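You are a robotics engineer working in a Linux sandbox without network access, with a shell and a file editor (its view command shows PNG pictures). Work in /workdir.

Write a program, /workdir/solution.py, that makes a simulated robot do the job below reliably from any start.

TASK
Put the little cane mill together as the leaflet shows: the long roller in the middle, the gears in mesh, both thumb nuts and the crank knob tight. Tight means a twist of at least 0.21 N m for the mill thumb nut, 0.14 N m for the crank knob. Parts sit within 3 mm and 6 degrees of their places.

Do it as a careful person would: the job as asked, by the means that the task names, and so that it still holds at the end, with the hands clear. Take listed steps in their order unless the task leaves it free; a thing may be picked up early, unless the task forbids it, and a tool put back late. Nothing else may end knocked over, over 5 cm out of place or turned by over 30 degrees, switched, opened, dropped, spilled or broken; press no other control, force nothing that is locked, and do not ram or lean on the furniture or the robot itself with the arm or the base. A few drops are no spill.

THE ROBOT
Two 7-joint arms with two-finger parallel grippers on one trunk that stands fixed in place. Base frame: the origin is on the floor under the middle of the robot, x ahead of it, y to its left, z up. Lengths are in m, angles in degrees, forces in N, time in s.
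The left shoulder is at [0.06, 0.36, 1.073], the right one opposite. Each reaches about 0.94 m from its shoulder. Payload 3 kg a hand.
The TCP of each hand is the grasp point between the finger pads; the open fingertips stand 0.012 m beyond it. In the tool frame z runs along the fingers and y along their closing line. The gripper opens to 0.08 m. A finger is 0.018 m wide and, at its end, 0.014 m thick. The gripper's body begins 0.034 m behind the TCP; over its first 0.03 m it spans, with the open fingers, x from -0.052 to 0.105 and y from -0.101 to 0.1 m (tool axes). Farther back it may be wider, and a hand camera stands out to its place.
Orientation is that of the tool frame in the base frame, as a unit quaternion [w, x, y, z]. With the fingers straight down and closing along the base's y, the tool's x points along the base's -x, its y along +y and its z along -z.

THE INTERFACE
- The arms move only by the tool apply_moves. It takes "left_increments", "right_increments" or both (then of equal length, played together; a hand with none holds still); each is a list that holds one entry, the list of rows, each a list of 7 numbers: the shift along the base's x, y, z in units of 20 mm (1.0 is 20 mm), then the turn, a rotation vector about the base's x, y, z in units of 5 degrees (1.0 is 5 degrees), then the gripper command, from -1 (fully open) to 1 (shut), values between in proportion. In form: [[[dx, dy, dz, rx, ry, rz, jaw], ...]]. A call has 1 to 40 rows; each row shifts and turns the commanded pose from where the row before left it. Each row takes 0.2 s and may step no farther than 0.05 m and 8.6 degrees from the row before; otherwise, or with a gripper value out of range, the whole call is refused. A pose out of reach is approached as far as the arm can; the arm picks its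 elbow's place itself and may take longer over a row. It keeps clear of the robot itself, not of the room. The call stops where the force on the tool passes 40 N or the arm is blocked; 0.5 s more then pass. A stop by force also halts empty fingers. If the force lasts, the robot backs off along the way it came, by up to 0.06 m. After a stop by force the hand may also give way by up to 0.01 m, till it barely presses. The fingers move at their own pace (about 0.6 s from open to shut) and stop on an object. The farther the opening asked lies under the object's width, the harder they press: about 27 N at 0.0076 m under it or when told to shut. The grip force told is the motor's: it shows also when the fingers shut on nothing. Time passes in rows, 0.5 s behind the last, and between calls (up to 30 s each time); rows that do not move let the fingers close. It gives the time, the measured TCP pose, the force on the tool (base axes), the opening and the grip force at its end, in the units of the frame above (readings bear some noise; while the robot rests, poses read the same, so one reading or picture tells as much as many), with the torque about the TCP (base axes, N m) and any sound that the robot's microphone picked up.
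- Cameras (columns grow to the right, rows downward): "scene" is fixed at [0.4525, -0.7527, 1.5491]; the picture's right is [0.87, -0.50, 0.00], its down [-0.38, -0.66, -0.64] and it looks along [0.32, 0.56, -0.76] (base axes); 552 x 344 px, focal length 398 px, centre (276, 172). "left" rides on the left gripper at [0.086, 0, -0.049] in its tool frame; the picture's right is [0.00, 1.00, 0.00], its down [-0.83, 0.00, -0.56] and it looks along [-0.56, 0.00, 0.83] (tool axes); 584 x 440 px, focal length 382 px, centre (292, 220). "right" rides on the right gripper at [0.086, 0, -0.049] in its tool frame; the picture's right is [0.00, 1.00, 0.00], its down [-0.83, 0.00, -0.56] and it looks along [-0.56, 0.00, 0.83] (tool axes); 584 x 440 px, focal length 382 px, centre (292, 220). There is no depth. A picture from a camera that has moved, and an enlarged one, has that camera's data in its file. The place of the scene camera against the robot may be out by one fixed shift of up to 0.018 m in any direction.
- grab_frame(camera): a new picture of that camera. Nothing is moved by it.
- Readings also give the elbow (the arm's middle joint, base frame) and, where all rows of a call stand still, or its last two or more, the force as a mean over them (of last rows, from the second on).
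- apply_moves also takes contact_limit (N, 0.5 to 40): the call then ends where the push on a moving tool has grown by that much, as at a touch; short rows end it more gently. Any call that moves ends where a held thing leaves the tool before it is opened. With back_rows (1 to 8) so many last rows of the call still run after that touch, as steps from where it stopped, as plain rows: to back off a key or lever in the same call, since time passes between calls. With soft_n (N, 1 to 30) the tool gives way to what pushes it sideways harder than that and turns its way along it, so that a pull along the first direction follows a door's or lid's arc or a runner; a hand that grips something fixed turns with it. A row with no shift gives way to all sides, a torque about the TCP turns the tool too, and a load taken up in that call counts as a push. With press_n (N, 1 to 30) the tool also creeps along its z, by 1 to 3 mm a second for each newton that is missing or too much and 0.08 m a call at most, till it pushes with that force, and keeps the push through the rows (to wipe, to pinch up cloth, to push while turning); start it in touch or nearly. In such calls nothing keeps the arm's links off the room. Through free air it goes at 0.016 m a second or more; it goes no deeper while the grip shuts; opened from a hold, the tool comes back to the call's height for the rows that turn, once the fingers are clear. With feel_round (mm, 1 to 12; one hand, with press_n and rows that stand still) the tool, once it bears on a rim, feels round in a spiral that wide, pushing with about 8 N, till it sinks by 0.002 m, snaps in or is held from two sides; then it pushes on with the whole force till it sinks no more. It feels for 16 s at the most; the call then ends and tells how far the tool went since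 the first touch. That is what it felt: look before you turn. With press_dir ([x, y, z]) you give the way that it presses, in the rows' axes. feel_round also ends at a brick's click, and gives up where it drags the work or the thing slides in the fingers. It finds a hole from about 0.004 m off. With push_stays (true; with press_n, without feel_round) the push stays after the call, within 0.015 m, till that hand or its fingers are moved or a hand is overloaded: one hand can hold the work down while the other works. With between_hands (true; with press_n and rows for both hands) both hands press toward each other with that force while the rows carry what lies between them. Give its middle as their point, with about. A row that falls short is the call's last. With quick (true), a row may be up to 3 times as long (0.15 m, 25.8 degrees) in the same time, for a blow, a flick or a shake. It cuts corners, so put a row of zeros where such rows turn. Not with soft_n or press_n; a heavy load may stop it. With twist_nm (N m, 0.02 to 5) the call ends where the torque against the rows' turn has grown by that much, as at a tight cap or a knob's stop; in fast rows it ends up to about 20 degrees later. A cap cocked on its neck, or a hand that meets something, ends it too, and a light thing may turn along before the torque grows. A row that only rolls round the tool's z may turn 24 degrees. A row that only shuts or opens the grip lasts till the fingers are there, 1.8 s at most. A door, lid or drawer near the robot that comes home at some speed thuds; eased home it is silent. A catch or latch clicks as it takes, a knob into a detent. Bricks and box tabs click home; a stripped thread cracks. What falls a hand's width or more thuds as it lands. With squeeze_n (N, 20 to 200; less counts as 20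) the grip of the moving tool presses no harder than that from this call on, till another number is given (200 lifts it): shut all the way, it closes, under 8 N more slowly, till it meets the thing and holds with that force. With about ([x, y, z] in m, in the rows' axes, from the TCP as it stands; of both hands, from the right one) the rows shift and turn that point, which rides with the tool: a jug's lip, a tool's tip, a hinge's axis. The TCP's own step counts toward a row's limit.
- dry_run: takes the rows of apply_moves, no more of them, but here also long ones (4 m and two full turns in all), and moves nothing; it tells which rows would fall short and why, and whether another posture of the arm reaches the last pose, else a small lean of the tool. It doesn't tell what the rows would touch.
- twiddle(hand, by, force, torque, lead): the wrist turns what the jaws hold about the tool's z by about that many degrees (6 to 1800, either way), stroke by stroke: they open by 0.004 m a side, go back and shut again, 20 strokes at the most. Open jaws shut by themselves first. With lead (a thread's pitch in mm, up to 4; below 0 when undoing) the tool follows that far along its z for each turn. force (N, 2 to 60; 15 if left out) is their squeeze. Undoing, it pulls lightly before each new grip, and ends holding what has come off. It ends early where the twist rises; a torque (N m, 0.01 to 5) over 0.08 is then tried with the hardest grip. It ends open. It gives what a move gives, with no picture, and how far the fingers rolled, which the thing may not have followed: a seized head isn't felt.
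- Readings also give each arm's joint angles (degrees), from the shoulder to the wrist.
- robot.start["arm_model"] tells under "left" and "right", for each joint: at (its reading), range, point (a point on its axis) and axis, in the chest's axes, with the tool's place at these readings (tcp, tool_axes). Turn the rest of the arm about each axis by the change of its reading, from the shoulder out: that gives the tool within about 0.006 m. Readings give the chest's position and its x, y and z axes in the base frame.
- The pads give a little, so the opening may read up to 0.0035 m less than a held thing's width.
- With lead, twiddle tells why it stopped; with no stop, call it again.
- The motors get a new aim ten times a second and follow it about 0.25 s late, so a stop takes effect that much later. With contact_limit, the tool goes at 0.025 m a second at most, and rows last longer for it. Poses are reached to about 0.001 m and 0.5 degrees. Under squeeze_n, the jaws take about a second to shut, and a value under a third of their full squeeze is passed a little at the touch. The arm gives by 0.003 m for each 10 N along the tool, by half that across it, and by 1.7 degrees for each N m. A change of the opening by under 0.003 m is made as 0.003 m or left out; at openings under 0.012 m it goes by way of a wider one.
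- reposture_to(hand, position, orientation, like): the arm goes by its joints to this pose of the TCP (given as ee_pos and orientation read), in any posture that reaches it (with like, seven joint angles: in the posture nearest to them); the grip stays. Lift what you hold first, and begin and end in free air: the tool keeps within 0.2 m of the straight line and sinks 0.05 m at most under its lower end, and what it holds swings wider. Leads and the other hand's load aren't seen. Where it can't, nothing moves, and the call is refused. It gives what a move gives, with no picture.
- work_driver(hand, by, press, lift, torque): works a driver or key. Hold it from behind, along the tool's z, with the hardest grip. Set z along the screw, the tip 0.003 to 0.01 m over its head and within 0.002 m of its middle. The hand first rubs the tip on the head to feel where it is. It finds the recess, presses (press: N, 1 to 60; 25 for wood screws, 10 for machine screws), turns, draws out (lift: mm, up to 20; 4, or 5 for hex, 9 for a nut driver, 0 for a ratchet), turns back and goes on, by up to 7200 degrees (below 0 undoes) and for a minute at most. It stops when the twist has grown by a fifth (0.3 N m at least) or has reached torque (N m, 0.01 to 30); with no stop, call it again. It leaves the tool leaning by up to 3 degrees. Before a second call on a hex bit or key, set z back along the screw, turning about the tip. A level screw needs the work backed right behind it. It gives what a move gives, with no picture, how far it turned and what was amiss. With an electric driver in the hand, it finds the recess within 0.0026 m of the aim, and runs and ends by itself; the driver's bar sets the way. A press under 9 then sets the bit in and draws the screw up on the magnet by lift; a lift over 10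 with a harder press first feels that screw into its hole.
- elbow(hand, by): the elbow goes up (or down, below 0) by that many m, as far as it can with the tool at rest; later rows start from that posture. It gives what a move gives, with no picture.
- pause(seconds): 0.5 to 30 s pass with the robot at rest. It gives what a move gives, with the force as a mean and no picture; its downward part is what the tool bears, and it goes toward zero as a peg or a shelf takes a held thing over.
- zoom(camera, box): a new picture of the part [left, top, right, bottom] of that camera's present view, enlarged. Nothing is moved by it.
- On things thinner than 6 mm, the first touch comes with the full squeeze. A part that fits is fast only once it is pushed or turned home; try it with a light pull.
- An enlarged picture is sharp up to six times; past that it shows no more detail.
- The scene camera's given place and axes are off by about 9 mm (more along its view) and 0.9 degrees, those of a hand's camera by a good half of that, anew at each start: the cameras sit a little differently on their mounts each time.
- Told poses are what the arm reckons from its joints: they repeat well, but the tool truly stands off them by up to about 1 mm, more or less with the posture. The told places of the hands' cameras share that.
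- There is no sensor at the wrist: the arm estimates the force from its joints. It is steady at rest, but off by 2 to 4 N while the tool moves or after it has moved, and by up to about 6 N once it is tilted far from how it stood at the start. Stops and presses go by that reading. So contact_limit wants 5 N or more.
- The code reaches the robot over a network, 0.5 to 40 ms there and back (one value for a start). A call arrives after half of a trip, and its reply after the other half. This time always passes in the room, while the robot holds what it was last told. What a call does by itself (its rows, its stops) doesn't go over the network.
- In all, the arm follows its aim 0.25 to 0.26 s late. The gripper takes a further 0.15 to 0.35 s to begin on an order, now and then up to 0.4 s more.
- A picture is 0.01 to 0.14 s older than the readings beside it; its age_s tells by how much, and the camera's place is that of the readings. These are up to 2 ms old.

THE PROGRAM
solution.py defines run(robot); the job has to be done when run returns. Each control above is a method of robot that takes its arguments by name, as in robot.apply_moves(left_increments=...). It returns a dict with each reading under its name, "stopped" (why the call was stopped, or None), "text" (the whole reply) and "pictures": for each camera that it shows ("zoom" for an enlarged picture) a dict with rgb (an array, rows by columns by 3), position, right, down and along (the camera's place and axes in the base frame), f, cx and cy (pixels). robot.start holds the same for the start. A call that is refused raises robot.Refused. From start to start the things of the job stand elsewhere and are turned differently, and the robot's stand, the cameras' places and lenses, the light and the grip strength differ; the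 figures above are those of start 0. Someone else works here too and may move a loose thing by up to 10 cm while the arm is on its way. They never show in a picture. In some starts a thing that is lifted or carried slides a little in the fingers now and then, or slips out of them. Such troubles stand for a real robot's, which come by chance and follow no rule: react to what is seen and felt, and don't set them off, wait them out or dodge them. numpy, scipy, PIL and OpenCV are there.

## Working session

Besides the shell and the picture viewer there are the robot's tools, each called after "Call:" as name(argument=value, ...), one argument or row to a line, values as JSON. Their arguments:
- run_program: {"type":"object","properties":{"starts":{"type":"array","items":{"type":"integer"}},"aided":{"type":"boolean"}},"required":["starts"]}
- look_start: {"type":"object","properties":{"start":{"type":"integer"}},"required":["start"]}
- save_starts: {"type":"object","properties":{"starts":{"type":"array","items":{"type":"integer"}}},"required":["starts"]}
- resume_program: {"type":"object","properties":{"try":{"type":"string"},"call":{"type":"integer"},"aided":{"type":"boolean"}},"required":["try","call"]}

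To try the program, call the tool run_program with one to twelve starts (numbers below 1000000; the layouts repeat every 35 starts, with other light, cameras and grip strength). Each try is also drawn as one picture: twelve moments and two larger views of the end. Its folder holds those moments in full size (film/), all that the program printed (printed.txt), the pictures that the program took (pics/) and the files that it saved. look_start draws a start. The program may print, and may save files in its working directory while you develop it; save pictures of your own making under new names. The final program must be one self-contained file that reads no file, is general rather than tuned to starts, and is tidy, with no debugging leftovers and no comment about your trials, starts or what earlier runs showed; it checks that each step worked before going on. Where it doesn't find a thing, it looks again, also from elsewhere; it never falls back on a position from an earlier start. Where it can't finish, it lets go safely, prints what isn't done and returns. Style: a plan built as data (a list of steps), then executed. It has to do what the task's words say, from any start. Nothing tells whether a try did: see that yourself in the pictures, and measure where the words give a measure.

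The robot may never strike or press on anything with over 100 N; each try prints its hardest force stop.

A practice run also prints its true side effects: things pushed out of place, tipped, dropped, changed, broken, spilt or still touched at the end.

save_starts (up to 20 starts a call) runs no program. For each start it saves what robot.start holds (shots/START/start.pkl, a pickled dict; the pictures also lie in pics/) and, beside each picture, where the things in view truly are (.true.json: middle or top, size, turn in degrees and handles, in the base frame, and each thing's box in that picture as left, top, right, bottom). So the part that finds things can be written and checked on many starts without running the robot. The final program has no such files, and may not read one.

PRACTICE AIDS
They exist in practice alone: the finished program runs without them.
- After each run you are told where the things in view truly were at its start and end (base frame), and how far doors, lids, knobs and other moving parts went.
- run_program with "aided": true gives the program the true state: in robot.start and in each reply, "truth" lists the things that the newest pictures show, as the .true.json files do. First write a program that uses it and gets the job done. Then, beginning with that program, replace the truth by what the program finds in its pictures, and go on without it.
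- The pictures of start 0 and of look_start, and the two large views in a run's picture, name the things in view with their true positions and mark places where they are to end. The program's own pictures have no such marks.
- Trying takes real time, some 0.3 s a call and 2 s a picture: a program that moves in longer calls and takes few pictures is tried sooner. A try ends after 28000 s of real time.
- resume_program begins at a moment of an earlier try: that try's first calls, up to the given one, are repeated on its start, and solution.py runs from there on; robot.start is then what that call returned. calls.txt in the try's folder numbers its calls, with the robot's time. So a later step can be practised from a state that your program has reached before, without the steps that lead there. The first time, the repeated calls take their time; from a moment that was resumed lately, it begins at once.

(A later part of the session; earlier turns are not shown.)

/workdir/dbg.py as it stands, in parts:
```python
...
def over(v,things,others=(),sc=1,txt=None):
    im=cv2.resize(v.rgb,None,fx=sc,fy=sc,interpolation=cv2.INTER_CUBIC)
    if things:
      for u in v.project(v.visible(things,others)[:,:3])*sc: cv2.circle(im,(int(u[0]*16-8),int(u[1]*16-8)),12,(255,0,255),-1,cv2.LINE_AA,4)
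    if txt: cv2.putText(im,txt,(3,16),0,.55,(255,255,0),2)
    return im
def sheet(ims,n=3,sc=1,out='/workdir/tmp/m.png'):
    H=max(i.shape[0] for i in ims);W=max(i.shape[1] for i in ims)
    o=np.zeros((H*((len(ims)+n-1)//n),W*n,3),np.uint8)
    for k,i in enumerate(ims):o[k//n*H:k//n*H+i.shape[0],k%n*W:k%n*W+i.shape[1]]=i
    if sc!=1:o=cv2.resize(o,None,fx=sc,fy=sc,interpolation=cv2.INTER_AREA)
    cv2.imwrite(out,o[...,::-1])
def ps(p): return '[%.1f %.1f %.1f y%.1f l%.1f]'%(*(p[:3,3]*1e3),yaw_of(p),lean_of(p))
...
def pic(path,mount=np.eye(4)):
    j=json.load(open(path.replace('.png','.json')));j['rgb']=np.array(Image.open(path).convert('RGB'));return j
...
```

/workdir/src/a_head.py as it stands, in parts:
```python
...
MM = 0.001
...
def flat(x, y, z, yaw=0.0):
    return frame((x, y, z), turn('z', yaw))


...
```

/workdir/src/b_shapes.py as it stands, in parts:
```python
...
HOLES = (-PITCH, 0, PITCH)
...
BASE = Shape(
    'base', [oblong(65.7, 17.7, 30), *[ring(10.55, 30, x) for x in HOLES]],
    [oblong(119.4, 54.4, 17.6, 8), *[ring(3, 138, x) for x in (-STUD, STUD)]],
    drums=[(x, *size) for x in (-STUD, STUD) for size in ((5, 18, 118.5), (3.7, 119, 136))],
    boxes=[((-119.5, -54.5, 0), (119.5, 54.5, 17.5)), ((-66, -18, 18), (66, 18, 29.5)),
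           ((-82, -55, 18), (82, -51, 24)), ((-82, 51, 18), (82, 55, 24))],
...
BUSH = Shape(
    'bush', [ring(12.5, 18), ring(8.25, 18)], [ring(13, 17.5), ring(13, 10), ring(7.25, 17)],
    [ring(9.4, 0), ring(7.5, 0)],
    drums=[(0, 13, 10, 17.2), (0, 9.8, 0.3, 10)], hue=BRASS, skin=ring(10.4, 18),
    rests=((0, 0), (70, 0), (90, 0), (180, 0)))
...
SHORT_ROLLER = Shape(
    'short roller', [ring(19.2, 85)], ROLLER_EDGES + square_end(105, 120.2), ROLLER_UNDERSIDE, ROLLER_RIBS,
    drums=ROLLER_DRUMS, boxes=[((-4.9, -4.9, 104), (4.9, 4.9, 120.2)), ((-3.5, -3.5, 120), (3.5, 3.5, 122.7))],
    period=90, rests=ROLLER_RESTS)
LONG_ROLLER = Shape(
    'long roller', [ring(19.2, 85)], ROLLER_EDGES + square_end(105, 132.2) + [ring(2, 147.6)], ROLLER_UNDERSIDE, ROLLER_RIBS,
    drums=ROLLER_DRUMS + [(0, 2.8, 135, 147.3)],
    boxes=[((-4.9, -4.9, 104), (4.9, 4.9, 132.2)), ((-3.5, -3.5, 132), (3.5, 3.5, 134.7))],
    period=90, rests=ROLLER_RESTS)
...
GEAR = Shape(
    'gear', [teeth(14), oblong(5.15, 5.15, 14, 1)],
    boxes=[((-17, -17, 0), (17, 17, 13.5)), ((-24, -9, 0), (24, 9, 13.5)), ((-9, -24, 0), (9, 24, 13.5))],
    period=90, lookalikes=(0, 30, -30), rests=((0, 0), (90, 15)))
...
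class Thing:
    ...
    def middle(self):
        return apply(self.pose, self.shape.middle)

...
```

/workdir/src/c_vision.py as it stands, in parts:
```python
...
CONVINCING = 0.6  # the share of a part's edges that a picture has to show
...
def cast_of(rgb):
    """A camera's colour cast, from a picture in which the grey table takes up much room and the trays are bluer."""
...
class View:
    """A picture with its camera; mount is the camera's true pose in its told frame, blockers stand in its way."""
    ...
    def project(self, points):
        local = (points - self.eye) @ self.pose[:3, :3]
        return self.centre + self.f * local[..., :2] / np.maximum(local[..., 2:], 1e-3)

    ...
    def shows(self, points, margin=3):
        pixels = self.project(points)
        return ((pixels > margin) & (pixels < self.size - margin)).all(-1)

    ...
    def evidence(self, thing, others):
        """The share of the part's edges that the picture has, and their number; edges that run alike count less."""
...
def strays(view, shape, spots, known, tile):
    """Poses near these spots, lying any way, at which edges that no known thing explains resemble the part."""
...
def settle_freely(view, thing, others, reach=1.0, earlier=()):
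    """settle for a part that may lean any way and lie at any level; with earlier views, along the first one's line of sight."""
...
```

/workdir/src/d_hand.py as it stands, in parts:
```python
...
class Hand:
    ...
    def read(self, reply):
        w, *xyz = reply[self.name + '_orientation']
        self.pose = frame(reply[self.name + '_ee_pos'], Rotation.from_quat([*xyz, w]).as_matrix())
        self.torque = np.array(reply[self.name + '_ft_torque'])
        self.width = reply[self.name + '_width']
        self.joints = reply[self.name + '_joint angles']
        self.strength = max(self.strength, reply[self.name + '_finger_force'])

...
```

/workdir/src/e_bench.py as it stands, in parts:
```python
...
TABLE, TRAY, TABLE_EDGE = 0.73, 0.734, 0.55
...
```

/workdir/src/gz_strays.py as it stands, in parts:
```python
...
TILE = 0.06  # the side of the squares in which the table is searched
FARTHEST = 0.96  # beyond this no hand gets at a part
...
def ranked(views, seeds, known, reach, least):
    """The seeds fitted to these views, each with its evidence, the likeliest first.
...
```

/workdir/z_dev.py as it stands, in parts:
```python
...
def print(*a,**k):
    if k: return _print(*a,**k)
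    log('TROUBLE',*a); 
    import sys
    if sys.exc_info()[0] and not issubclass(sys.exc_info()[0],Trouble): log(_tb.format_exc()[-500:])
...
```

View /workdir/tmp/m.png

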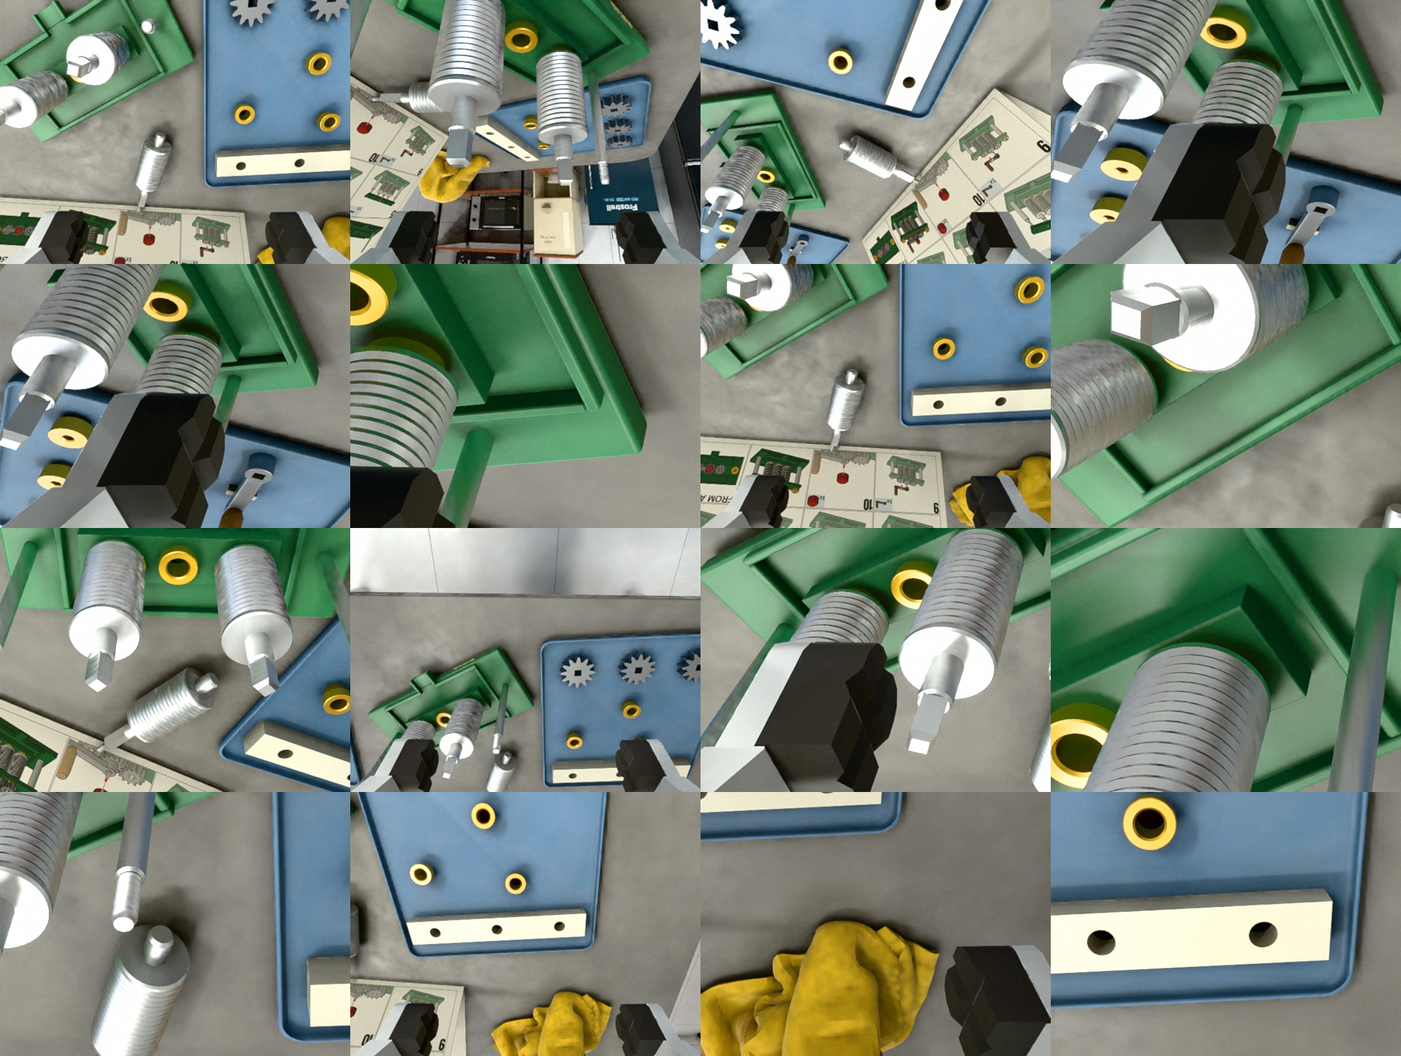

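```bash
cd /workdir && sed -n '1,/^def strays/p' src/c_vision.py
```

```text
# ---------------------------------------------------------------- seeing

TONE = 0.23  # the power of light in which contrast counts alike in sun and shade
CONVINCING = 0.6  # the share of a part's edges that a picture has to show


def edge_field(tone, blur, mask=1):
    """Thin edges as doubled-angle vectors, spread by blur px; a clean edge has length 1."""
    dx, dy = (cv2.Sobel(tone, cv2.CV_32F, *order) / 8 for order in ((1, 0), (0, 1)))
    channel = (dx * dx + dy * dy).argmax(2)[..., None]
    dx, dy = (np.take_along_axis(d, channel, 2)[..., 0] for d in (dx, dy))
    size = np.hypot(dx, dy) + 1e-9
    floor = max(2.2 * float(np.median(size)), 0.004)
    thin = cv2.Canny((dx * 2e4).astype(np.int16), (dy * 2e4).astype(np.int16),
                     floor * 2e4, floor * 3e4, L2gradient=True) > 0
    weight = mask * thin / (size + floor) / size
    vectors = np.dstack([(dx * dx - dy * dy) * weight, 2 * dx * dy * weight])
    return cv2.GaussianBlur(vectors, (0, 0), blur) * (blur * 2.5)


def doubled(tangents):
    """The doubled-angle vectors of the normals to these image tangents."""
    x, y = tangents[..., 0], tangents[..., 1]
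    return np.stack([y * y - x * x, -2 * x * y], -1)


def sample(image, pixels, border=cv2.BORDER_CONSTANT):
    pixels = (pixels - 0.5).astype(np.float32)
    return cv2.remap(image, pixels[..., 0], pixels[..., 1], cv2.INTER_LINEAR, borderMode=border)


def has_hue(rgb, hue, saturation=0.25):
    hsv = cv2.cvtColor(np.asarray(rgb, np.float32) / 255, cv2.COLOR_RGB2HSV)
    return ((hsv[..., 0] - hue[0]) % 360 < hue[1] - hue[0]) & (hsv[..., 1] > saturation) & (hsv[..., 2] > 0.06)


def cast_of(rgb):
    """A camera's colour cast, from a picture in which the grey table takes up much room and the trays are bluer."""
    pixels = cv2.blur(rgb, (5, 5)).reshape(-1, 3).astype(float)
    pixels = pixels[(pixels.min(1) > 25) & (pixels.max(1) < 250)]
    order = np.argsort(pixels[:, 2] / pixels[:, 0])
    grey = np.median(pixels[order[int(0.15 * len(order)):int(0.45 * len(order))]], 0)
    return grey / grey[1]


class View:
    """A picture with its camera; mount is the camera's true pose in its told frame, blockers stand in its way."""

    def __init__(self, picture, mount=np.eye(4), blockers=(), cast=1.0):
        self.rgb, self.blockers, self.cast = np.ascontiguousarray(picture['rgb']), blockers, cast
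        left, _, right = np.linalg.svd(np.array([picture['right'], picture['down'], picture['along']]).T)
        self.told = frame(picture['position'], left @ right)
        self.pose = self.told @ mount
        self.f, self.centre = picture['f'], np.array([picture['cx'], picture['cy']])
        self.size = np.array(self.rgb.shape[1::-1])
        self.light = cv2.GaussianBlur((self.rgb.astype(np.float32) / 255) ** 2.2, (0, 0), 0.9)
        self.tone = self.light ** TONE
        self.grain = float(np.median(np.linalg.norm(self.tone[2:] - self.tone[:-2], axis=2))) / 2

    @property
    def eye(self):
        return self.pose[:3, 3]

    def project(self, points):
        local = (points - self.eye) @ self.pose[:3, :3]
        return self.centre + self.f * local[..., :2] / np.maximum(local[..., 2:], 1e-3)

    def on_level(self, pixels, z):
        rays = np.insert((pixels - self.centre) / self.f, 2, 1.0, axis=-1) @ self.pose[:3, :3].T
        return self.eye + rays * (z - self.eye[2]) / rays[..., 2:]

    def shows(self, points, margin=3):
        pixels = self.project(points)
        return ((pixels > margin) & (pixels < self.size - margin)).all(-1)

    def unhidden(self, points, things):
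        """Which points neither these things nor the blockers hide."""
        free = np.ones(len(points), bool)
        for thing in [*things, *self.blockers]:
            back = inverse(thing.pose)
            free[free] = ~thing.shape.hides(apply(back, points[free]), apply(back, self.eye))
        return free

    def clearly_shows(self, points, others=(), margin=15):
        return bool(self.shows(points, margin).all() and self.unhidden(points, others).all())

    def scale(self, points):
        """Pixels per metre at these points."""
        return self.f / float(np.median((points - self.eye) @ self.pose[:3, 2]))

    def facing(self, point):
        """A frame at the point whose z runs along the line of sight."""
        ray = unit(point - self.eye)
        across = unit(np.cross(ray, self.pose[:3, 1]))
        return frame(point, np.column_stack([across, np.cross(ray, across), ray]))

    def trace(self, edges):
        """Image points and image tangents of edges."""
        pixels = self.project(edges[..., :3])
        return pixels, unit(self.project(edges[..., :3] + 1e-4 * edges[..., 3:]) - pixels)

    def visible(self, things, others=()):
        """The things' edges that lie in the picture and that neither they nor the others hide."""
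        edges = np.vstack([carried(t.pose, t.shape.outline(apply(inverse(t.pose), self.eye))) for t in things])
        edges = edges[self.shows(edges[:, :3])]
        return edges[self.unhidden(edges[:, :3], [*things, *others])]

    def crossings(self, edges, window):
        """The picture's edges across each model edge: pixels, normals, offsets and strengths."""
        pixels, tangents = self.trace(edges)
        normals = tangents[:, ::-1] * [1, -1]
        steps = np.arange(-np.ceil(window) - 1.5, np.ceil(window) + 1.6, 0.5)
        across = pixels[:, None] + steps[:, None] * normals[:, None]
        profile = np.mean([sample(self.light, across + k * tangents[:, None], cv2.BORDER_REPLICATE) for k in (-1.2, 0, 1.2)], 0)
        profile *= TONE * (profile.mean(1, keepdims=True) + 0.002) ** (TONE - 1)
        slope = np.linalg.norm(profile[:, 3:] - profile[:, :-3], axis=2) / 1.5
        before, here, after = slope[:, :-2], slope[:, 1:-1], slope[:, 2:]
        offsets = steps[2:-3] + 0.25 + 0.25 * (before - after) / np.minimum(before - 2 * here + after, -1e-9)
        peaks = (here >= before) & (here > after) & (here > max(0.004, 2 * self.grain))
        return pixels, normals, np.where(peaks, offsets, 0), peaks * here / (here + 0.02)

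    def bears_out(self, edges):
        """Which of these edges the picture has."""
        tolerance = max(1.1, 0.27 * MM * self.scale(edges[:, :3]))
        _, _, offsets, strengths = self.crossings(edges, 1.7 * tolerance)
        return ((np.abs(offsets) < tolerance) & (strengths > 0.28)).any(1)

    def evidence(self, thing, others):
        """The share of the part's edges that the picture has, and their number; edges that run alike count less."""
        edges = self.visible([thing], others)
        if len(edges) < max(15, 0.45 * len(self.visible([thing]))) or not self.coloured(thing):
            return 0.0, 0.0
        directions = doubled(self.trace(edges)[1])
        weights = 1 - directions @ directions.mean(0)
        return weights @ self.bears_out(edges) / max(weights.sum(), 0.35 * len(edges)), weights.sum()

    def coloured(self, thing):
        """Whether the picture has the part's colour where the part would be, with the cast or, as in a glare, without."""
        if thing.shape.hue is None:
            return True
        points = apply(thing.pose, thing.shape.skin[:, :3])
        points = points[self.shows(points)]
        if len(points) == 0:
            return False
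        colours = sample(self.rgb, self.project(points)[None])
        return any(has_hue(colours / cast, thing.shape.hue, 0.12).mean() > 0.45 for cast in (self.cast, 1.0))


def carried(pose, edges):
    return np.hstack([apply(pose, edges[:, :3]), edges[:, 3:] @ pose[:3, :3].T])


def nudges(pivot, steps):
    """Rigid motions from rows of (shift, rotation vector) in the pivot's frame."""
    steps = np.atleast_2d(steps)
    local = np.tile(np.eye(4), (len(steps), 1, 1))
    local[:, :3, :3], local[:, :3, 3] = Rotation.from_rotvec(steps[:, 3:]).as_matrix(), steps[:, :3]
    return pivot @ local @ inverse(pivot)


def in_si(six):
    """Three lengths in mm and three angles in degrees, as m and radians."""
    return np.array(six, float) * ([MM] * 3 + [np.pi / 180] * 3)


def sweep(view, edges, pivot, span, grain):
    """The step on a grid within +-span that lays the edges best on the picture's."""
    def traced(steps):
        moves = nudges(pivot, steps)
        turned = (edges.reshape(-1, 3) @ moves[:, :3, :3].transpose(0, 2, 1)).reshape(len(moves), -1, 6)
        turned[..., :3] += moves[:, None, :3, 3]
        return view.trace(turned)

    edges = edges[::1 + len(edges) // 200]
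    grain *= view.scale(edges[:, :3])
    pixels, tangents = traced(np.vstack([np.zeros(6), 0.1 * np.diag(span)]))
    across = ((pixels[1:] - pixels[0]) * tangents[0, :, ::-1] * [1, -1]).sum(2)
    reaches = 10 * np.percentile(np.abs(across), 85, axis=1)
    while np.prod(2 * np.round(reaches / grain) + 1) > 15000:
        grain *= 1.1
    steps = np.array(list(itertools.product(*[np.linspace(-s, s, 2 * count + 1) if count else [0.0]
                                              for s, count in zip(span, np.round(reaches / grain).astype(int))])))
    pixels, tangents = traced(steps)
    scores = (sample(edge_field(view.tone, max(1.0, 0.6 * grain)), pixels) * doubled(tangents)).sum(2).mean(1)
    scores -= 0.02 * ((steps / np.maximum(span, 1e-9)) ** 2).sum(1)
    return steps[scores.argmax()]


def pick_crossings(offsets, strengths, expected, spread):
    """For each model edge the picture's edge that suits best: its offset and its weight."""
    worth = strengths * np.exp(-0.5 * ((offsets - expected[:, None]) / spread) ** 2)
    best = worth.argmax(1)[:, None]
    return np.take_along_axis(offsets, best, 1)[:, 0], np.take_along_axis(worth, best, 1)[:, 0]


def fit(view, things, pivot, slack, span=(0,) * 6, others=(), grain=0.6, earlier=()):
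    """Moves the things as one body till their edges lie on the picture's, and on those of any earlier views.

    slack is how far the body may be expected to be off and span how far it is searched for, both as
    three shifts (mm) and three turns (degrees) in the pivot's frame. Returns the motion and the share
    of the edges that were found.
    """
    def edges_after(one, step):
        motion = nudges(pivot, step)[0]
        edges = one.visible([Thing(t.shape, motion @ t.pose) for t in things], others)
        return carried(inverse(motion), edges)

    def pixels_at(one, edges, steps):
        moves = nudges(pivot, steps)
        return one.project(edges[:, :3] @ moves[:, :3, :3].transpose(0, 2, 1) + moves[:, None, :3, 3])

    step, slack = np.zeros(6), np.maximum(in_si(slack), 1e-7)
    edges = edges_after(view, step)
    if any(span) and len(edges) >= 15:
        step = sweep(view, edges, pivot, in_si(span), grain * MM)
    for in_pixels, in_mm in ((1.5, 0.6), (1.0, 0.3), (0.7, 0.13)):
        probes = []
        for one in (*earlier, view):
            edges = edges_after(one, step)
            if len(edges) < 15:
                return np.eye(4), 0.0
            spread = max(in_pixels, in_mm * MM * one.scale(edges[:, :3]))
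            probes.append((one, edges, spread, one.crossings(carried(nudges(pivot, step)[0], edges), 3 * spread)))
        for _ in range(6):
            stiffness, pull = np.eye(6), -step / slack
            for one, edges, spread, (start, normals, offsets, strengths) in probes:
                places = ((pixels_at(one, edges, np.vstack([step, step + 1e-6 * np.eye(6)])) - start) * normals).sum(2)
                seen, weights = pick_crossings(offsets, strengths, places[0], spread)
                slopes = (places[1:] - places[0]).T / 1e-6 * slack
                weights = weights / spread ** 2 * min(1.0, 150 / len(edges))
                stiffness += slopes.T @ (slopes * weights[:, None])
                pull += slopes.T @ (weights * (seen - places[0]))
            step = step + slack * np.linalg.solve(stiffness, pull)
    motion = nudges(pivot, step)[0]
    return motion, float(view.bears_out(carried(motion, edges)).mean())


def settle(view, thing, slack, span=(0,) * 6, others=(), grain=0.6):
    """fit for one part, about the middle of its top: the part as seen and the share of edges found."""
    pivot = thing.pose @ frame(thing.shape.height * UP)
    motion, share = fit(view, [thing], pivot, slack, span, others, grain)
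    return Thing(thing.shape, motion @ thing.pose), share


def settle_alike(view, thing, slack, span=(0,) * 6, others=()):
    """settle for a part that may have been taken for one of its lookalikes."""
    return max((settle(view, Thing(thing.shape, thing.pose @ flat(0, 0, 0, yaw)), slack, span, others)
                for yaw in thing.shape.lookalikes), key=lambda pair: pair[1])


def settle_turned(view, thing, slack, others, spacing):
    """settle for a part whose turn about its axis is not known."""
    seeds = [Thing(thing.shape, thing.pose @ flat(0, 0, 0, yaw)) for yaw in np.arange(0, thing.shape.period, spacing)]
    return max((settle(view, seed, slack, (1.5, 1.5, 0, 0, 0, spacing / 2), others, 0.4) for seed in seeds),
               key=lambda pair: pair[1])


def candidates(view, shape, level, most=8, cell=0.8 * MM):
    """Poses at which the picture, seen from above, resembles the top of a part standing at that level."""
    z = level + shape.height
    corners = view.size * np.array([(i, j) for i in np.linspace(0, 1, 9) for j in np.linspace(0, 1, 9)])
    ground = view.on_level(corners, z)
    ground = ground[view.shows(ground, -1) & (np.linalg.norm(ground - view.eye, axis=1) < 2.6 * (view.eye[2] - z))]
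    if len(ground) < 4:
        return []
    cell = max(cell, shape.radius / 60)
    low, high = ground[:, :2].min(0), ground[:, :2].max(0)
    xs, ys = np.meshgrid(np.arange(low[0], high[0], cell), np.arange(low[1], high[1], cell))
    points = np.dstack([xs, ys, 0 * xs + z])
    vectors = edge_field(sample(view.tone, view.project(points), cv2.BORDER_REPLICATE), 1.1)
    vectors *= view.shows(points)[..., None]
    half = int(shape.radius / cell) + 2
    yaws = [0.0] if shape.round_top else np.arange(0, shape.period, np.degrees(2.2 * cell / shape.radius))
    best, best_yaw = np.full(xs.shape, -1.0, np.float32), np.zeros(xs.shape)
    for yaw in yaws:
        edges = carried(flat(0, 0, 0, yaw), shape.top)
        stencil = np.zeros((2 * half + 1, 2 * half + 1, 2), np.float32)
        column, row = np.round(edges[:, :2] / cell + half).astype(int).T
        np.add.at(stencil, (row, column), doubled(edges[:, 3:5]) / len(edges))
        score = sum(cv2.filter2D(vectors[..., k], -1, stencil[..., k], borderType=cv2.BORDER_CONSTANT) for k in (0, 1))
        best_yaw[score > best] = yaw
        best = np.maximum(best, score)
    found = []
    for _ in range(4 * most):
        spot = np.unravel_index(best.argmax(), best.shape)
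        if best[spot] < 0.2 or len(found) == most:
            break
        thing = Thing(shape, flat(xs[spot], ys[spot], level, best_yaw[spot]))
        if view.coloured(thing):
            found.append((thing, float(best[spot])))
        best[np.hypot(xs - xs[spot], ys - ys[spot]) < 0.012] = -1
    return found


def stances(shape):
    """For each way in which the part can lie, its poses at all yaws, with its middle over the origin."""
    for pitch, roll in shape.rests:
        pose = frame(rotation=turn('y', pitch) @ turn('z', roll))
        hull = apply(pose, shape.hull)
        pose = shifted(pose, -np.array([*apply(pose, shape.middle)[:2], hull[:, 2].min()]))
        period = 360 if pitch % 180 else shape.period or 1
        spacing = np.degrees(0.0035 / np.ptp(hull[:, :2], axis=0).max() * 2)
        yield [flat(0, 0, 0, yaw) @ pose for yaw in np.arange(0, period, spacing)]


def strays(view, shape, spots, known, tile):
```

```bash
cd /workdir && cat src/b_shapes.py
```

```text
# ---------------------------------------------------------------- the parts

def ring(radius, z, x=0.0):
    """Points and tangents along a level circle."""
    angles = np.linspace(0, 2 * np.pi, int(np.clip(5 * radius, 20, 72)), endpoint=False)
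    out = np.stack([np.cos(angles), np.sin(angles), 0 * angles], 1)
    return np.hstack([(radius * out + [x, 0, z]) * MM, np.cross(UP, out)])


def line(start, end, spacing=2.0):
    """Points and tangents along a straight edge."""
    start, end = np.array(start, float), np.array(end, float)
    count = max(2, int(np.linalg.norm(end - start) / spacing))
    points = start + (np.arange(count)[:, None] + 0.5) / count * (end - start)
    return np.hstack([points * MM, np.tile(unit(end - start), (count, 1))])


def loop(corners, z, spacing=2.0):
    return np.vstack([line((*a, z), (*b, z), spacing) for a, b in zip(corners, corners[1:] + corners[:1])])


def oblong(half_x, half_y, z, spacing=2.0):
    return loop([(half_x, half_y), (-half_x, half_y), (-half_x, -half_y), (half_x, -half_y)], z, spacing)


def square_end(low, high):
    """Edges of a roller's square with its chamfered end."""
    corners = list(itertools.product((-1, 1), repeat=2))
    return [oblong(4.9, 4.9, high, 0.7), oblong(3.4, 3.4, high + 2.5, 0.7),
            *[line((4.9 * i, 4.9 * j, low), (4.9 * i, 4.9 * j, high), 1.0) for i, j in corners]]


def teeth(z):
    flank = [(16.3, -2.95), (21.0, -2.2), (24.2, -1.1), (24.2, 1.1), (21.0, 2.2), (16.3, 2.95)]
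    return loop([tuple(turn('z', 30 * k)[:2, :2] @ p) for k in range(12) for p in flank], z)


@dataclass(eq=False)
class Shape:
    """A rigid part, with its origin under its axis.

    top: the level edges by which it is searched for; more: its other edges; under: those of its underside;
    ribs: a texture too fine to be fitted, which helps to find it;
    drums: (x, radius, low, high); boxes: (low corner, high corner);
    period: the turn about its axis after which it looks the same (0 if round); lookalikes: turns at which it nearly does;
    hue: range of its top's hue in degrees (None for bare steel), sampled at the points in skin;
    rests: the ways in which it can lie, each as a pitch and, before that, a roll about its axis.
    """
    name: str
    top: list
    more: list = field(default_factory=list)
    under: list = field(default_factory=list)
    ribs: list = field(default_factory=list)
    drums: list = field(default_factory=list)
    boxes: list = field(default_factory=list)
    period: float = 0
    lookalikes: tuple = (0,)
    hue: tuple = None
    skin: np.ndarray = None
    rests: tuple = ((0, 0), (90, 0), (180, 0))

    def __post_init__(self):
        self.top = np.vstack(self.top)
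        self.height = self.top[0, 2]
        self.edges = np.vstack([self.top, *self.more])
        self.drums = np.reshape(self.drums, (-1, 4)) * MM
        self.boxes = np.reshape(self.boxes, (-1, 2, 3)) * MM
        hull = [ring(r / MM, z / MM, x / MM)[::2, :3] for x, r, low, high in self.drums
                for z in np.linspace(low, high, 2 + int((high - low) / 0.008))]
        for low, high in self.boxes:
            grid = [np.linspace(a, b, 2 + int((b - a) / 0.008)) for a, b in zip(low, high)]
            hull.append(np.array(list(itertools.product(*grid))))
        self.hull = np.vstack(hull)
        self.middle = (self.hull.min(0) + self.hull.max(0)) / 2
        self.radius = np.linalg.norm(self.top[:, :2], axis=1).max()
        self.round_top = np.abs((self.top[:, :3] * self.top[:, 3:]).sum(1)).max() < 1e-6

    def outline(self, eye):
        """All edges, with the drums' sides as they show from the eye (in the part's frame)."""
        found = [self.edges, *(self.under if eye[2] < self.middle[2] else [])]
        for x, radius, low, high in self.drums:
            distance = np.hypot(eye[0] - x, eye[1])
            if distance > 1.5 * radius:
                for side in (-1, 1):
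                    angle = np.arctan2(eye[1], eye[0] - x) + side * np.arccos(radius / distance)
                    foot = np.array([x + radius * np.cos(angle), radius * np.sin(angle), 0])
                    found.append(line((foot + low * UP) / MM, (foot + high * UP) / MM, 1.5))
        return np.vstack(found)

    def hides(self, points, eye, give=0.25 * MM):
        """Which points lie behind this part, seen from the eye (all in the part's frame)."""
        rays = eye - points
        rays = np.where(np.abs(rays) < 1e-9, 1e-9, rays)
        hidden = np.zeros(len(points), bool)
        for x, radius, low, high in self.drums:
            ends = np.sort((np.array([[low + give], [high - give]]) - points[:, 2]) / rays[:, 2], axis=0)
            first, last = np.maximum(ends[0], 0), np.minimum(ends[1], 1)
            start = points[:, :2] - [x, 0]
            nearest = np.clip(-(start * rays[:, :2]).sum(1) / (rays[:, :2] ** 2).sum(1), first, last)
            miss = np.linalg.norm(start + nearest[:, None] * rays[:, :2], axis=1)
            hidden |= (first < last) & (miss < radius - give)
        for low, high in self.boxes:
            a, b = (low + give - points) / rays, (high - give - points) / rays
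            hidden |= np.maximum(np.minimum(a, b).max(1), 0) < np.minimum(np.maximum(a, b).min(1), 1)
        return hidden


GREEN, BRASS, RED, WOOD, BLUE = (95, 175), (28, 72), (-25, 15), (10, 48), (190, 240)
PITCH, STUD = 42, 100
HOLES = (-PITCH, 0, PITCH)
BORES = [(10.6, x) for x in HOLES] + [(5.95, -STUD), (5.95, STUD)]

BASE = Shape(
    'base', [oblong(65.7, 17.7, 30), *[ring(10.55, 30, x) for x in HOLES]],
    [oblong(119.4, 54.4, 17.6, 8), *[ring(3, 138, x) for x in (-STUD, STUD)]],
    drums=[(x, *size) for x in (-STUD, STUD) for size in ((5, 18, 118.5), (3.7, 119, 136))],
    boxes=[((-119.5, -54.5, 0), (119.5, 54.5, 17.5)), ((-66, -18, 18), (66, 18, 29.5)),
           ((-82, -55, 18), (82, -51, 24)), ((-82, 51, 18), (82, 55, 24))],
    period=180, hue=GREEN, skin=oblong(60, 14, 30, 8))
BASE_OUTLINE = Shape(
    'base', [oblong(119.4, 54.4, 17.6)], boxes=BASE.boxes / MM, period=180, hue=GREEN, skin=oblong(110, 45, 18, 12))
BUSH = Shape(
    'bush', [ring(12.5, 18), ring(8.25, 18)], [ring(13, 17.5), ring(13, 10), ring(7.25, 17)],
    [ring(9.4, 0), ring(7.5, 0)],
    drums=[(0, 13, 10, 17.2), (0, 9.8, 0.3, 10)], hue=BRASS, skin=ring(10.4, 18),
    rests=((0, 0), (70, 0), (90, 0), (180, 0)))
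ROLLER_EDGES = [ring(20, 84.1), ring(7, 85), ring(7, 103.5), ring(20, 16)]
ROLLER_UNDERSIDE = [ring(19.2, 15.4), ring(7, 15.4), ring(5.7, 0.3)]
ROLLER_DRUMS = [(0, 20, 15.7, 84.2), (0, 19.4, 84.2, 85), (0, 7, 85, 103.5), (0, 7, 1, 15)]
ROLLER_RIBS = [np.vstack([ring(20, z) for z in range(18, 85, 8)])[::11]]
ROLLER_RESTS = tuple((pitch, 0) for pitch in (0, 30, 60, 80, 90, 100))
SHORT_ROLLER = Shape(
    'short roller', [ring(19.2, 85)], ROLLER_EDGES + square_end(105, 120.2), ROLLER_UNDERSIDE, ROLLER_RIBS,
    drums=ROLLER_DRUMS, boxes=[((-4.9, -4.9, 104), (4.9, 4.9, 120.2)), ((-3.5, -3.5, 120), (3.5, 3.5, 122.7))],
    period=90, rests=ROLLER_RESTS)
LONG_ROLLER = Shape(
    'long roller', [ring(19.2, 85)], ROLLER_EDGES + square_end(105, 132.2) + [ring(2, 147.6)], ROLLER_UNDERSIDE, ROLLER_RIBS,
    drums=ROLLER_DRUMS + [(0, 2.8, 135, 147.3)],
    boxes=[((-4.9, -4.9, 104), (4.9, 4.9, 132.2)), ((-3.5, -3.5, 132), (3.5, 3.5, 134.7))],
    period=90, rests=ROLLER_RESTS)
SPACER = Shape(
    'spacer', [ring(9.6, 92), ring(6.2, 92)], [ring(10, 91.6), ring(5.3, 91.1), ring(10, 0.4), ring(6.2, 0)],
    drums=[(0, 10, 0.4, 91.3)], rests=((0, 0), (81, 0), (90, 0), (99, 0)))
PLATE = Shape(
    'top plate', [oblong(115.7, 19.7, 10, 3), *[ring(radius, 10, x) for radius, x in BORES]],
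    [oblong(115.9, 19.9, 0.2, 6)],
    boxes=[((-116, -20, 0.3), (116, 20, 9.5))], period=180, hue=GREEN, skin=oblong(110, 16, 10, 8),
    rests=((0, 0), (90, 90)))
NUT = Shape(
    'thumb nut', [ring(14.62, 14), ring(5.17, 14)], [ring(4.2, 13.1)], [ring(14.62, 2.5), ring(9, 0), ring(4.7, 0)],
    drums=[(0, 14.9, 3.2, 13.3), (0, 9, 0.1, 3.2)], hue=BRASS, skin=ring(10, 14))
GEAR = Shape(
    'gear', [teeth(14), oblong(5.15, 5.15, 14, 1)],
    boxes=[((-17, -17, 0), (17, 17, 13.5)), ((-24, -9, 0), (24, 9, 13.5)), ((-9, -24, 0), (9, 24, 13.5))],
    period=90, lookalikes=(0, 30, -30), rests=((0, 0), (90, 15)))
CRANK = Shape(
    'crank', [ring(11.7, 15), oblong(5.15, 5.15, 15, 1), *[line((13, y, 15), (66, y, 15)) for y in (-7.3, 7.3)]],
    [ring(8.5, 64.2, 74), ring(11.7, 0), oblong(5.15, 5.15, 0, 1), *[line((13, y, 7.3), (80, y, 7.3), 3) for y in (-7.9, 7.9)]],
    drums=[(0, 12, 0.3, 14.7), (74, 10.25, 25, 53)], boxes=[((11, -8, 7.3), (82.5, 8, 14.7)), ((68, -6, 15), (80, 6, 64))],
    period=360, hue=WOOD, skin=np.vstack([ring(4, z, 74) for z in (30, 50)]),
    rests=((0, 0), *itertools.product((55, 75, 95), (90, -90))))
KNOB = Shape(
    'crank knob', [ring(11, 17)], [ring(13.6, 14), ring(13.6, 0)], [ring(3.3, 0)],
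    drums=[(0, 13.6, 0, 14), (0, 11.6, 14, 16)], hue=RED, skin=ring(7, 17))


@dataclass(eq=False)
class Thing:
    shape: Shape
    pose: np.ndarray

    @property
    def hull(self):
        return apply(self.pose, self.shape.hull)

    @property
    def middle(self):
        return apply(self.pose, self.shape.middle)

    @property
    def top(self):
        return apply(self.pose, self.shape.top[:, :3])
```

```bash
cd /workdir && cat > tmp/t82.py <<'E'
exec(open('dbg.py').read())
P='runs/077_start82/pics/'
base=flat(0.721,0.022,0.73,-62)
known=[Thing(BASE,base)]+[Thing(BUSH,base@flat(x*MM,0,0.02)) for x in HOLES]+[Thing(SHORT_ROLLER,base@flat(x*MM,0,0.022)) for x in (-42,42)]
known+=[Thing(BUSH,flat(*p,TRAY)) for p in((.792,.337),(.716,.302),(.781,.221))]+[Thing(GEAR,flat(*p,TRAY,-86)) for p in((.641,.382),(.646,.298),(.652,.213))]
floor = np.array(list(itertools.product(np.arange(TABLE_EDGE, FARTHEST, TILE), np.arange(-0.85, 0.8, TILE), [TRAY + 0.004])))
ims=[]
for n in ('321_left','333_left','341_left'):
    v=View(pic(P+n+'.png')); v.cast=cast_of(v.rgb)
    near = floor[v.shows(floor, -15) & (np.linalg.norm(floor - v.eye, axis=1) < 0.5)]
    t=time.time(); s=strays(v,LONG_ROLLER,near,known,TILE); print(n,len(near),len(s),time.time()-t)
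    for k,t in enumerate(s[:30]):
        if np.linalg.norm(t.middle[:2]-(.882,.09))<.04:
            f,sh=settle_freely(v,t,known,0.7); print(' ',k,ps(t.pose),t.middle*1e3,'->',ps(f.pose),f.middle*1e3,'%.2f'%sh,v.evidence(f,known)); 
            ims+= [over(v,[t],sc=2),over(v,[f],sc=2)]
            c=(v.project(np.array([.882,.09,.75]))*2).astype(int)
            ims[-2:]=[i[max(0,c[1]-150):c[1]+150,c[0]-150:c[0]+150] for i in ims[-2:]]
    print([ (ps(t.pose),round(e,1)) for e,t in ranked([v],s[:12],known,0.7,0.7*CONVINCING)])
sheet(ims[:12],4)
E
python3 tmp/t82.py
```

```text
321_left 42 203 44.5753436088562
  11 [804.9 108.9 772.3 y166.7 l100.0] [876.    92.   759.44] -> [810.9 109.7 767.0 y154.6 l101.6] [881.39  92.28 752.09] 0.57 (np.float64(0.5743540815177086), np.float64(430.45291957031407))
[('[810.9 109.7 767.0 y154.6 l101.6]', np.float64(0.3)), ('[785.5 38.5 765.4 y90.1 l98.2]', np.float64(-1.4)), ('[850.7 320.8 772.9 y127.7 l93.2]', np.float64(-1.5)), ('[859.8 303.4 761.9 y-40.8 l81.7]', np.float64(-2.0)), ('[690.3 116.7 755.2 y-20.8 l82.1]', np.float64(-2.7))]
333_left 36 190 39.25334668159485
  10 [810.1 124.9 772.3 y158.4 l100.0] [878.    98.   759.44] -> [813.3 117.1 762.4 y-135.4 l99.5] [880.87  89.18 750.15] 0.57 (np.float64(0.5787169383423947), np.float64(467.8828893641375))
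[('[957.4 -32.2 751.5 y73.2 l60.6]', np.float64(0.7)), ('[813.3 117.1 762.4 y-135.4 l99.5]', np.float64(0.5)), ('[955.1 9.3 745.1 y121.0 l35.4]', np.float64(-0.6)), ('[957.1 -41.9 751.4 y109.4 l62.3]', np.float64(-0.9)), ('[787.9 -41.3 738.6 y63.4 l52.5]', np.float64(-2.4)), ('[779.4 -23.4 744.6 y69.7 l59.3]', np.float64(-2.5))]
341_left 32 169 36.046321392059326
  2 [807.8 114.2 772.3 y163.9 l100.0] [878.    94.   759.44] -> [814.7 110.9 749.6 y111.4 l91.1] [886.22  91.53 748.15] 0.70 (np.float64(0.7095281812026738), np.float64(478.4690400682902))
  11 [807.4 107.2 758.0 y-11.8 l90.0] [880.  92. 758.] -> [814.6 110.9 749.6 y111.6 l91.1] [886.15  91.55 748.22] 0.70 (np.float64(0.7084966358515191), np.float64(478.473088223672))
[('[814.6 110.9 749.6 y111.6 l91.1]', np.float64(3.4)), ('[814.7 110.9 749.6 y111.4 l91.1]', np.float64(3.3)), ('[853.4 308.8 771.4 y85.5 l90.9]', np.float64(-0.8)), ('[854.1 308.9 770.4 y68.1 l90.6]', np.float64(-0.9)), ('[836.3 218.3 740.4 y26.2 l56.4]', np.float64(-1.4)), ('[911.0 83.4 749.2 y74.6 l90.0]', np.float64(-2.3))]
```

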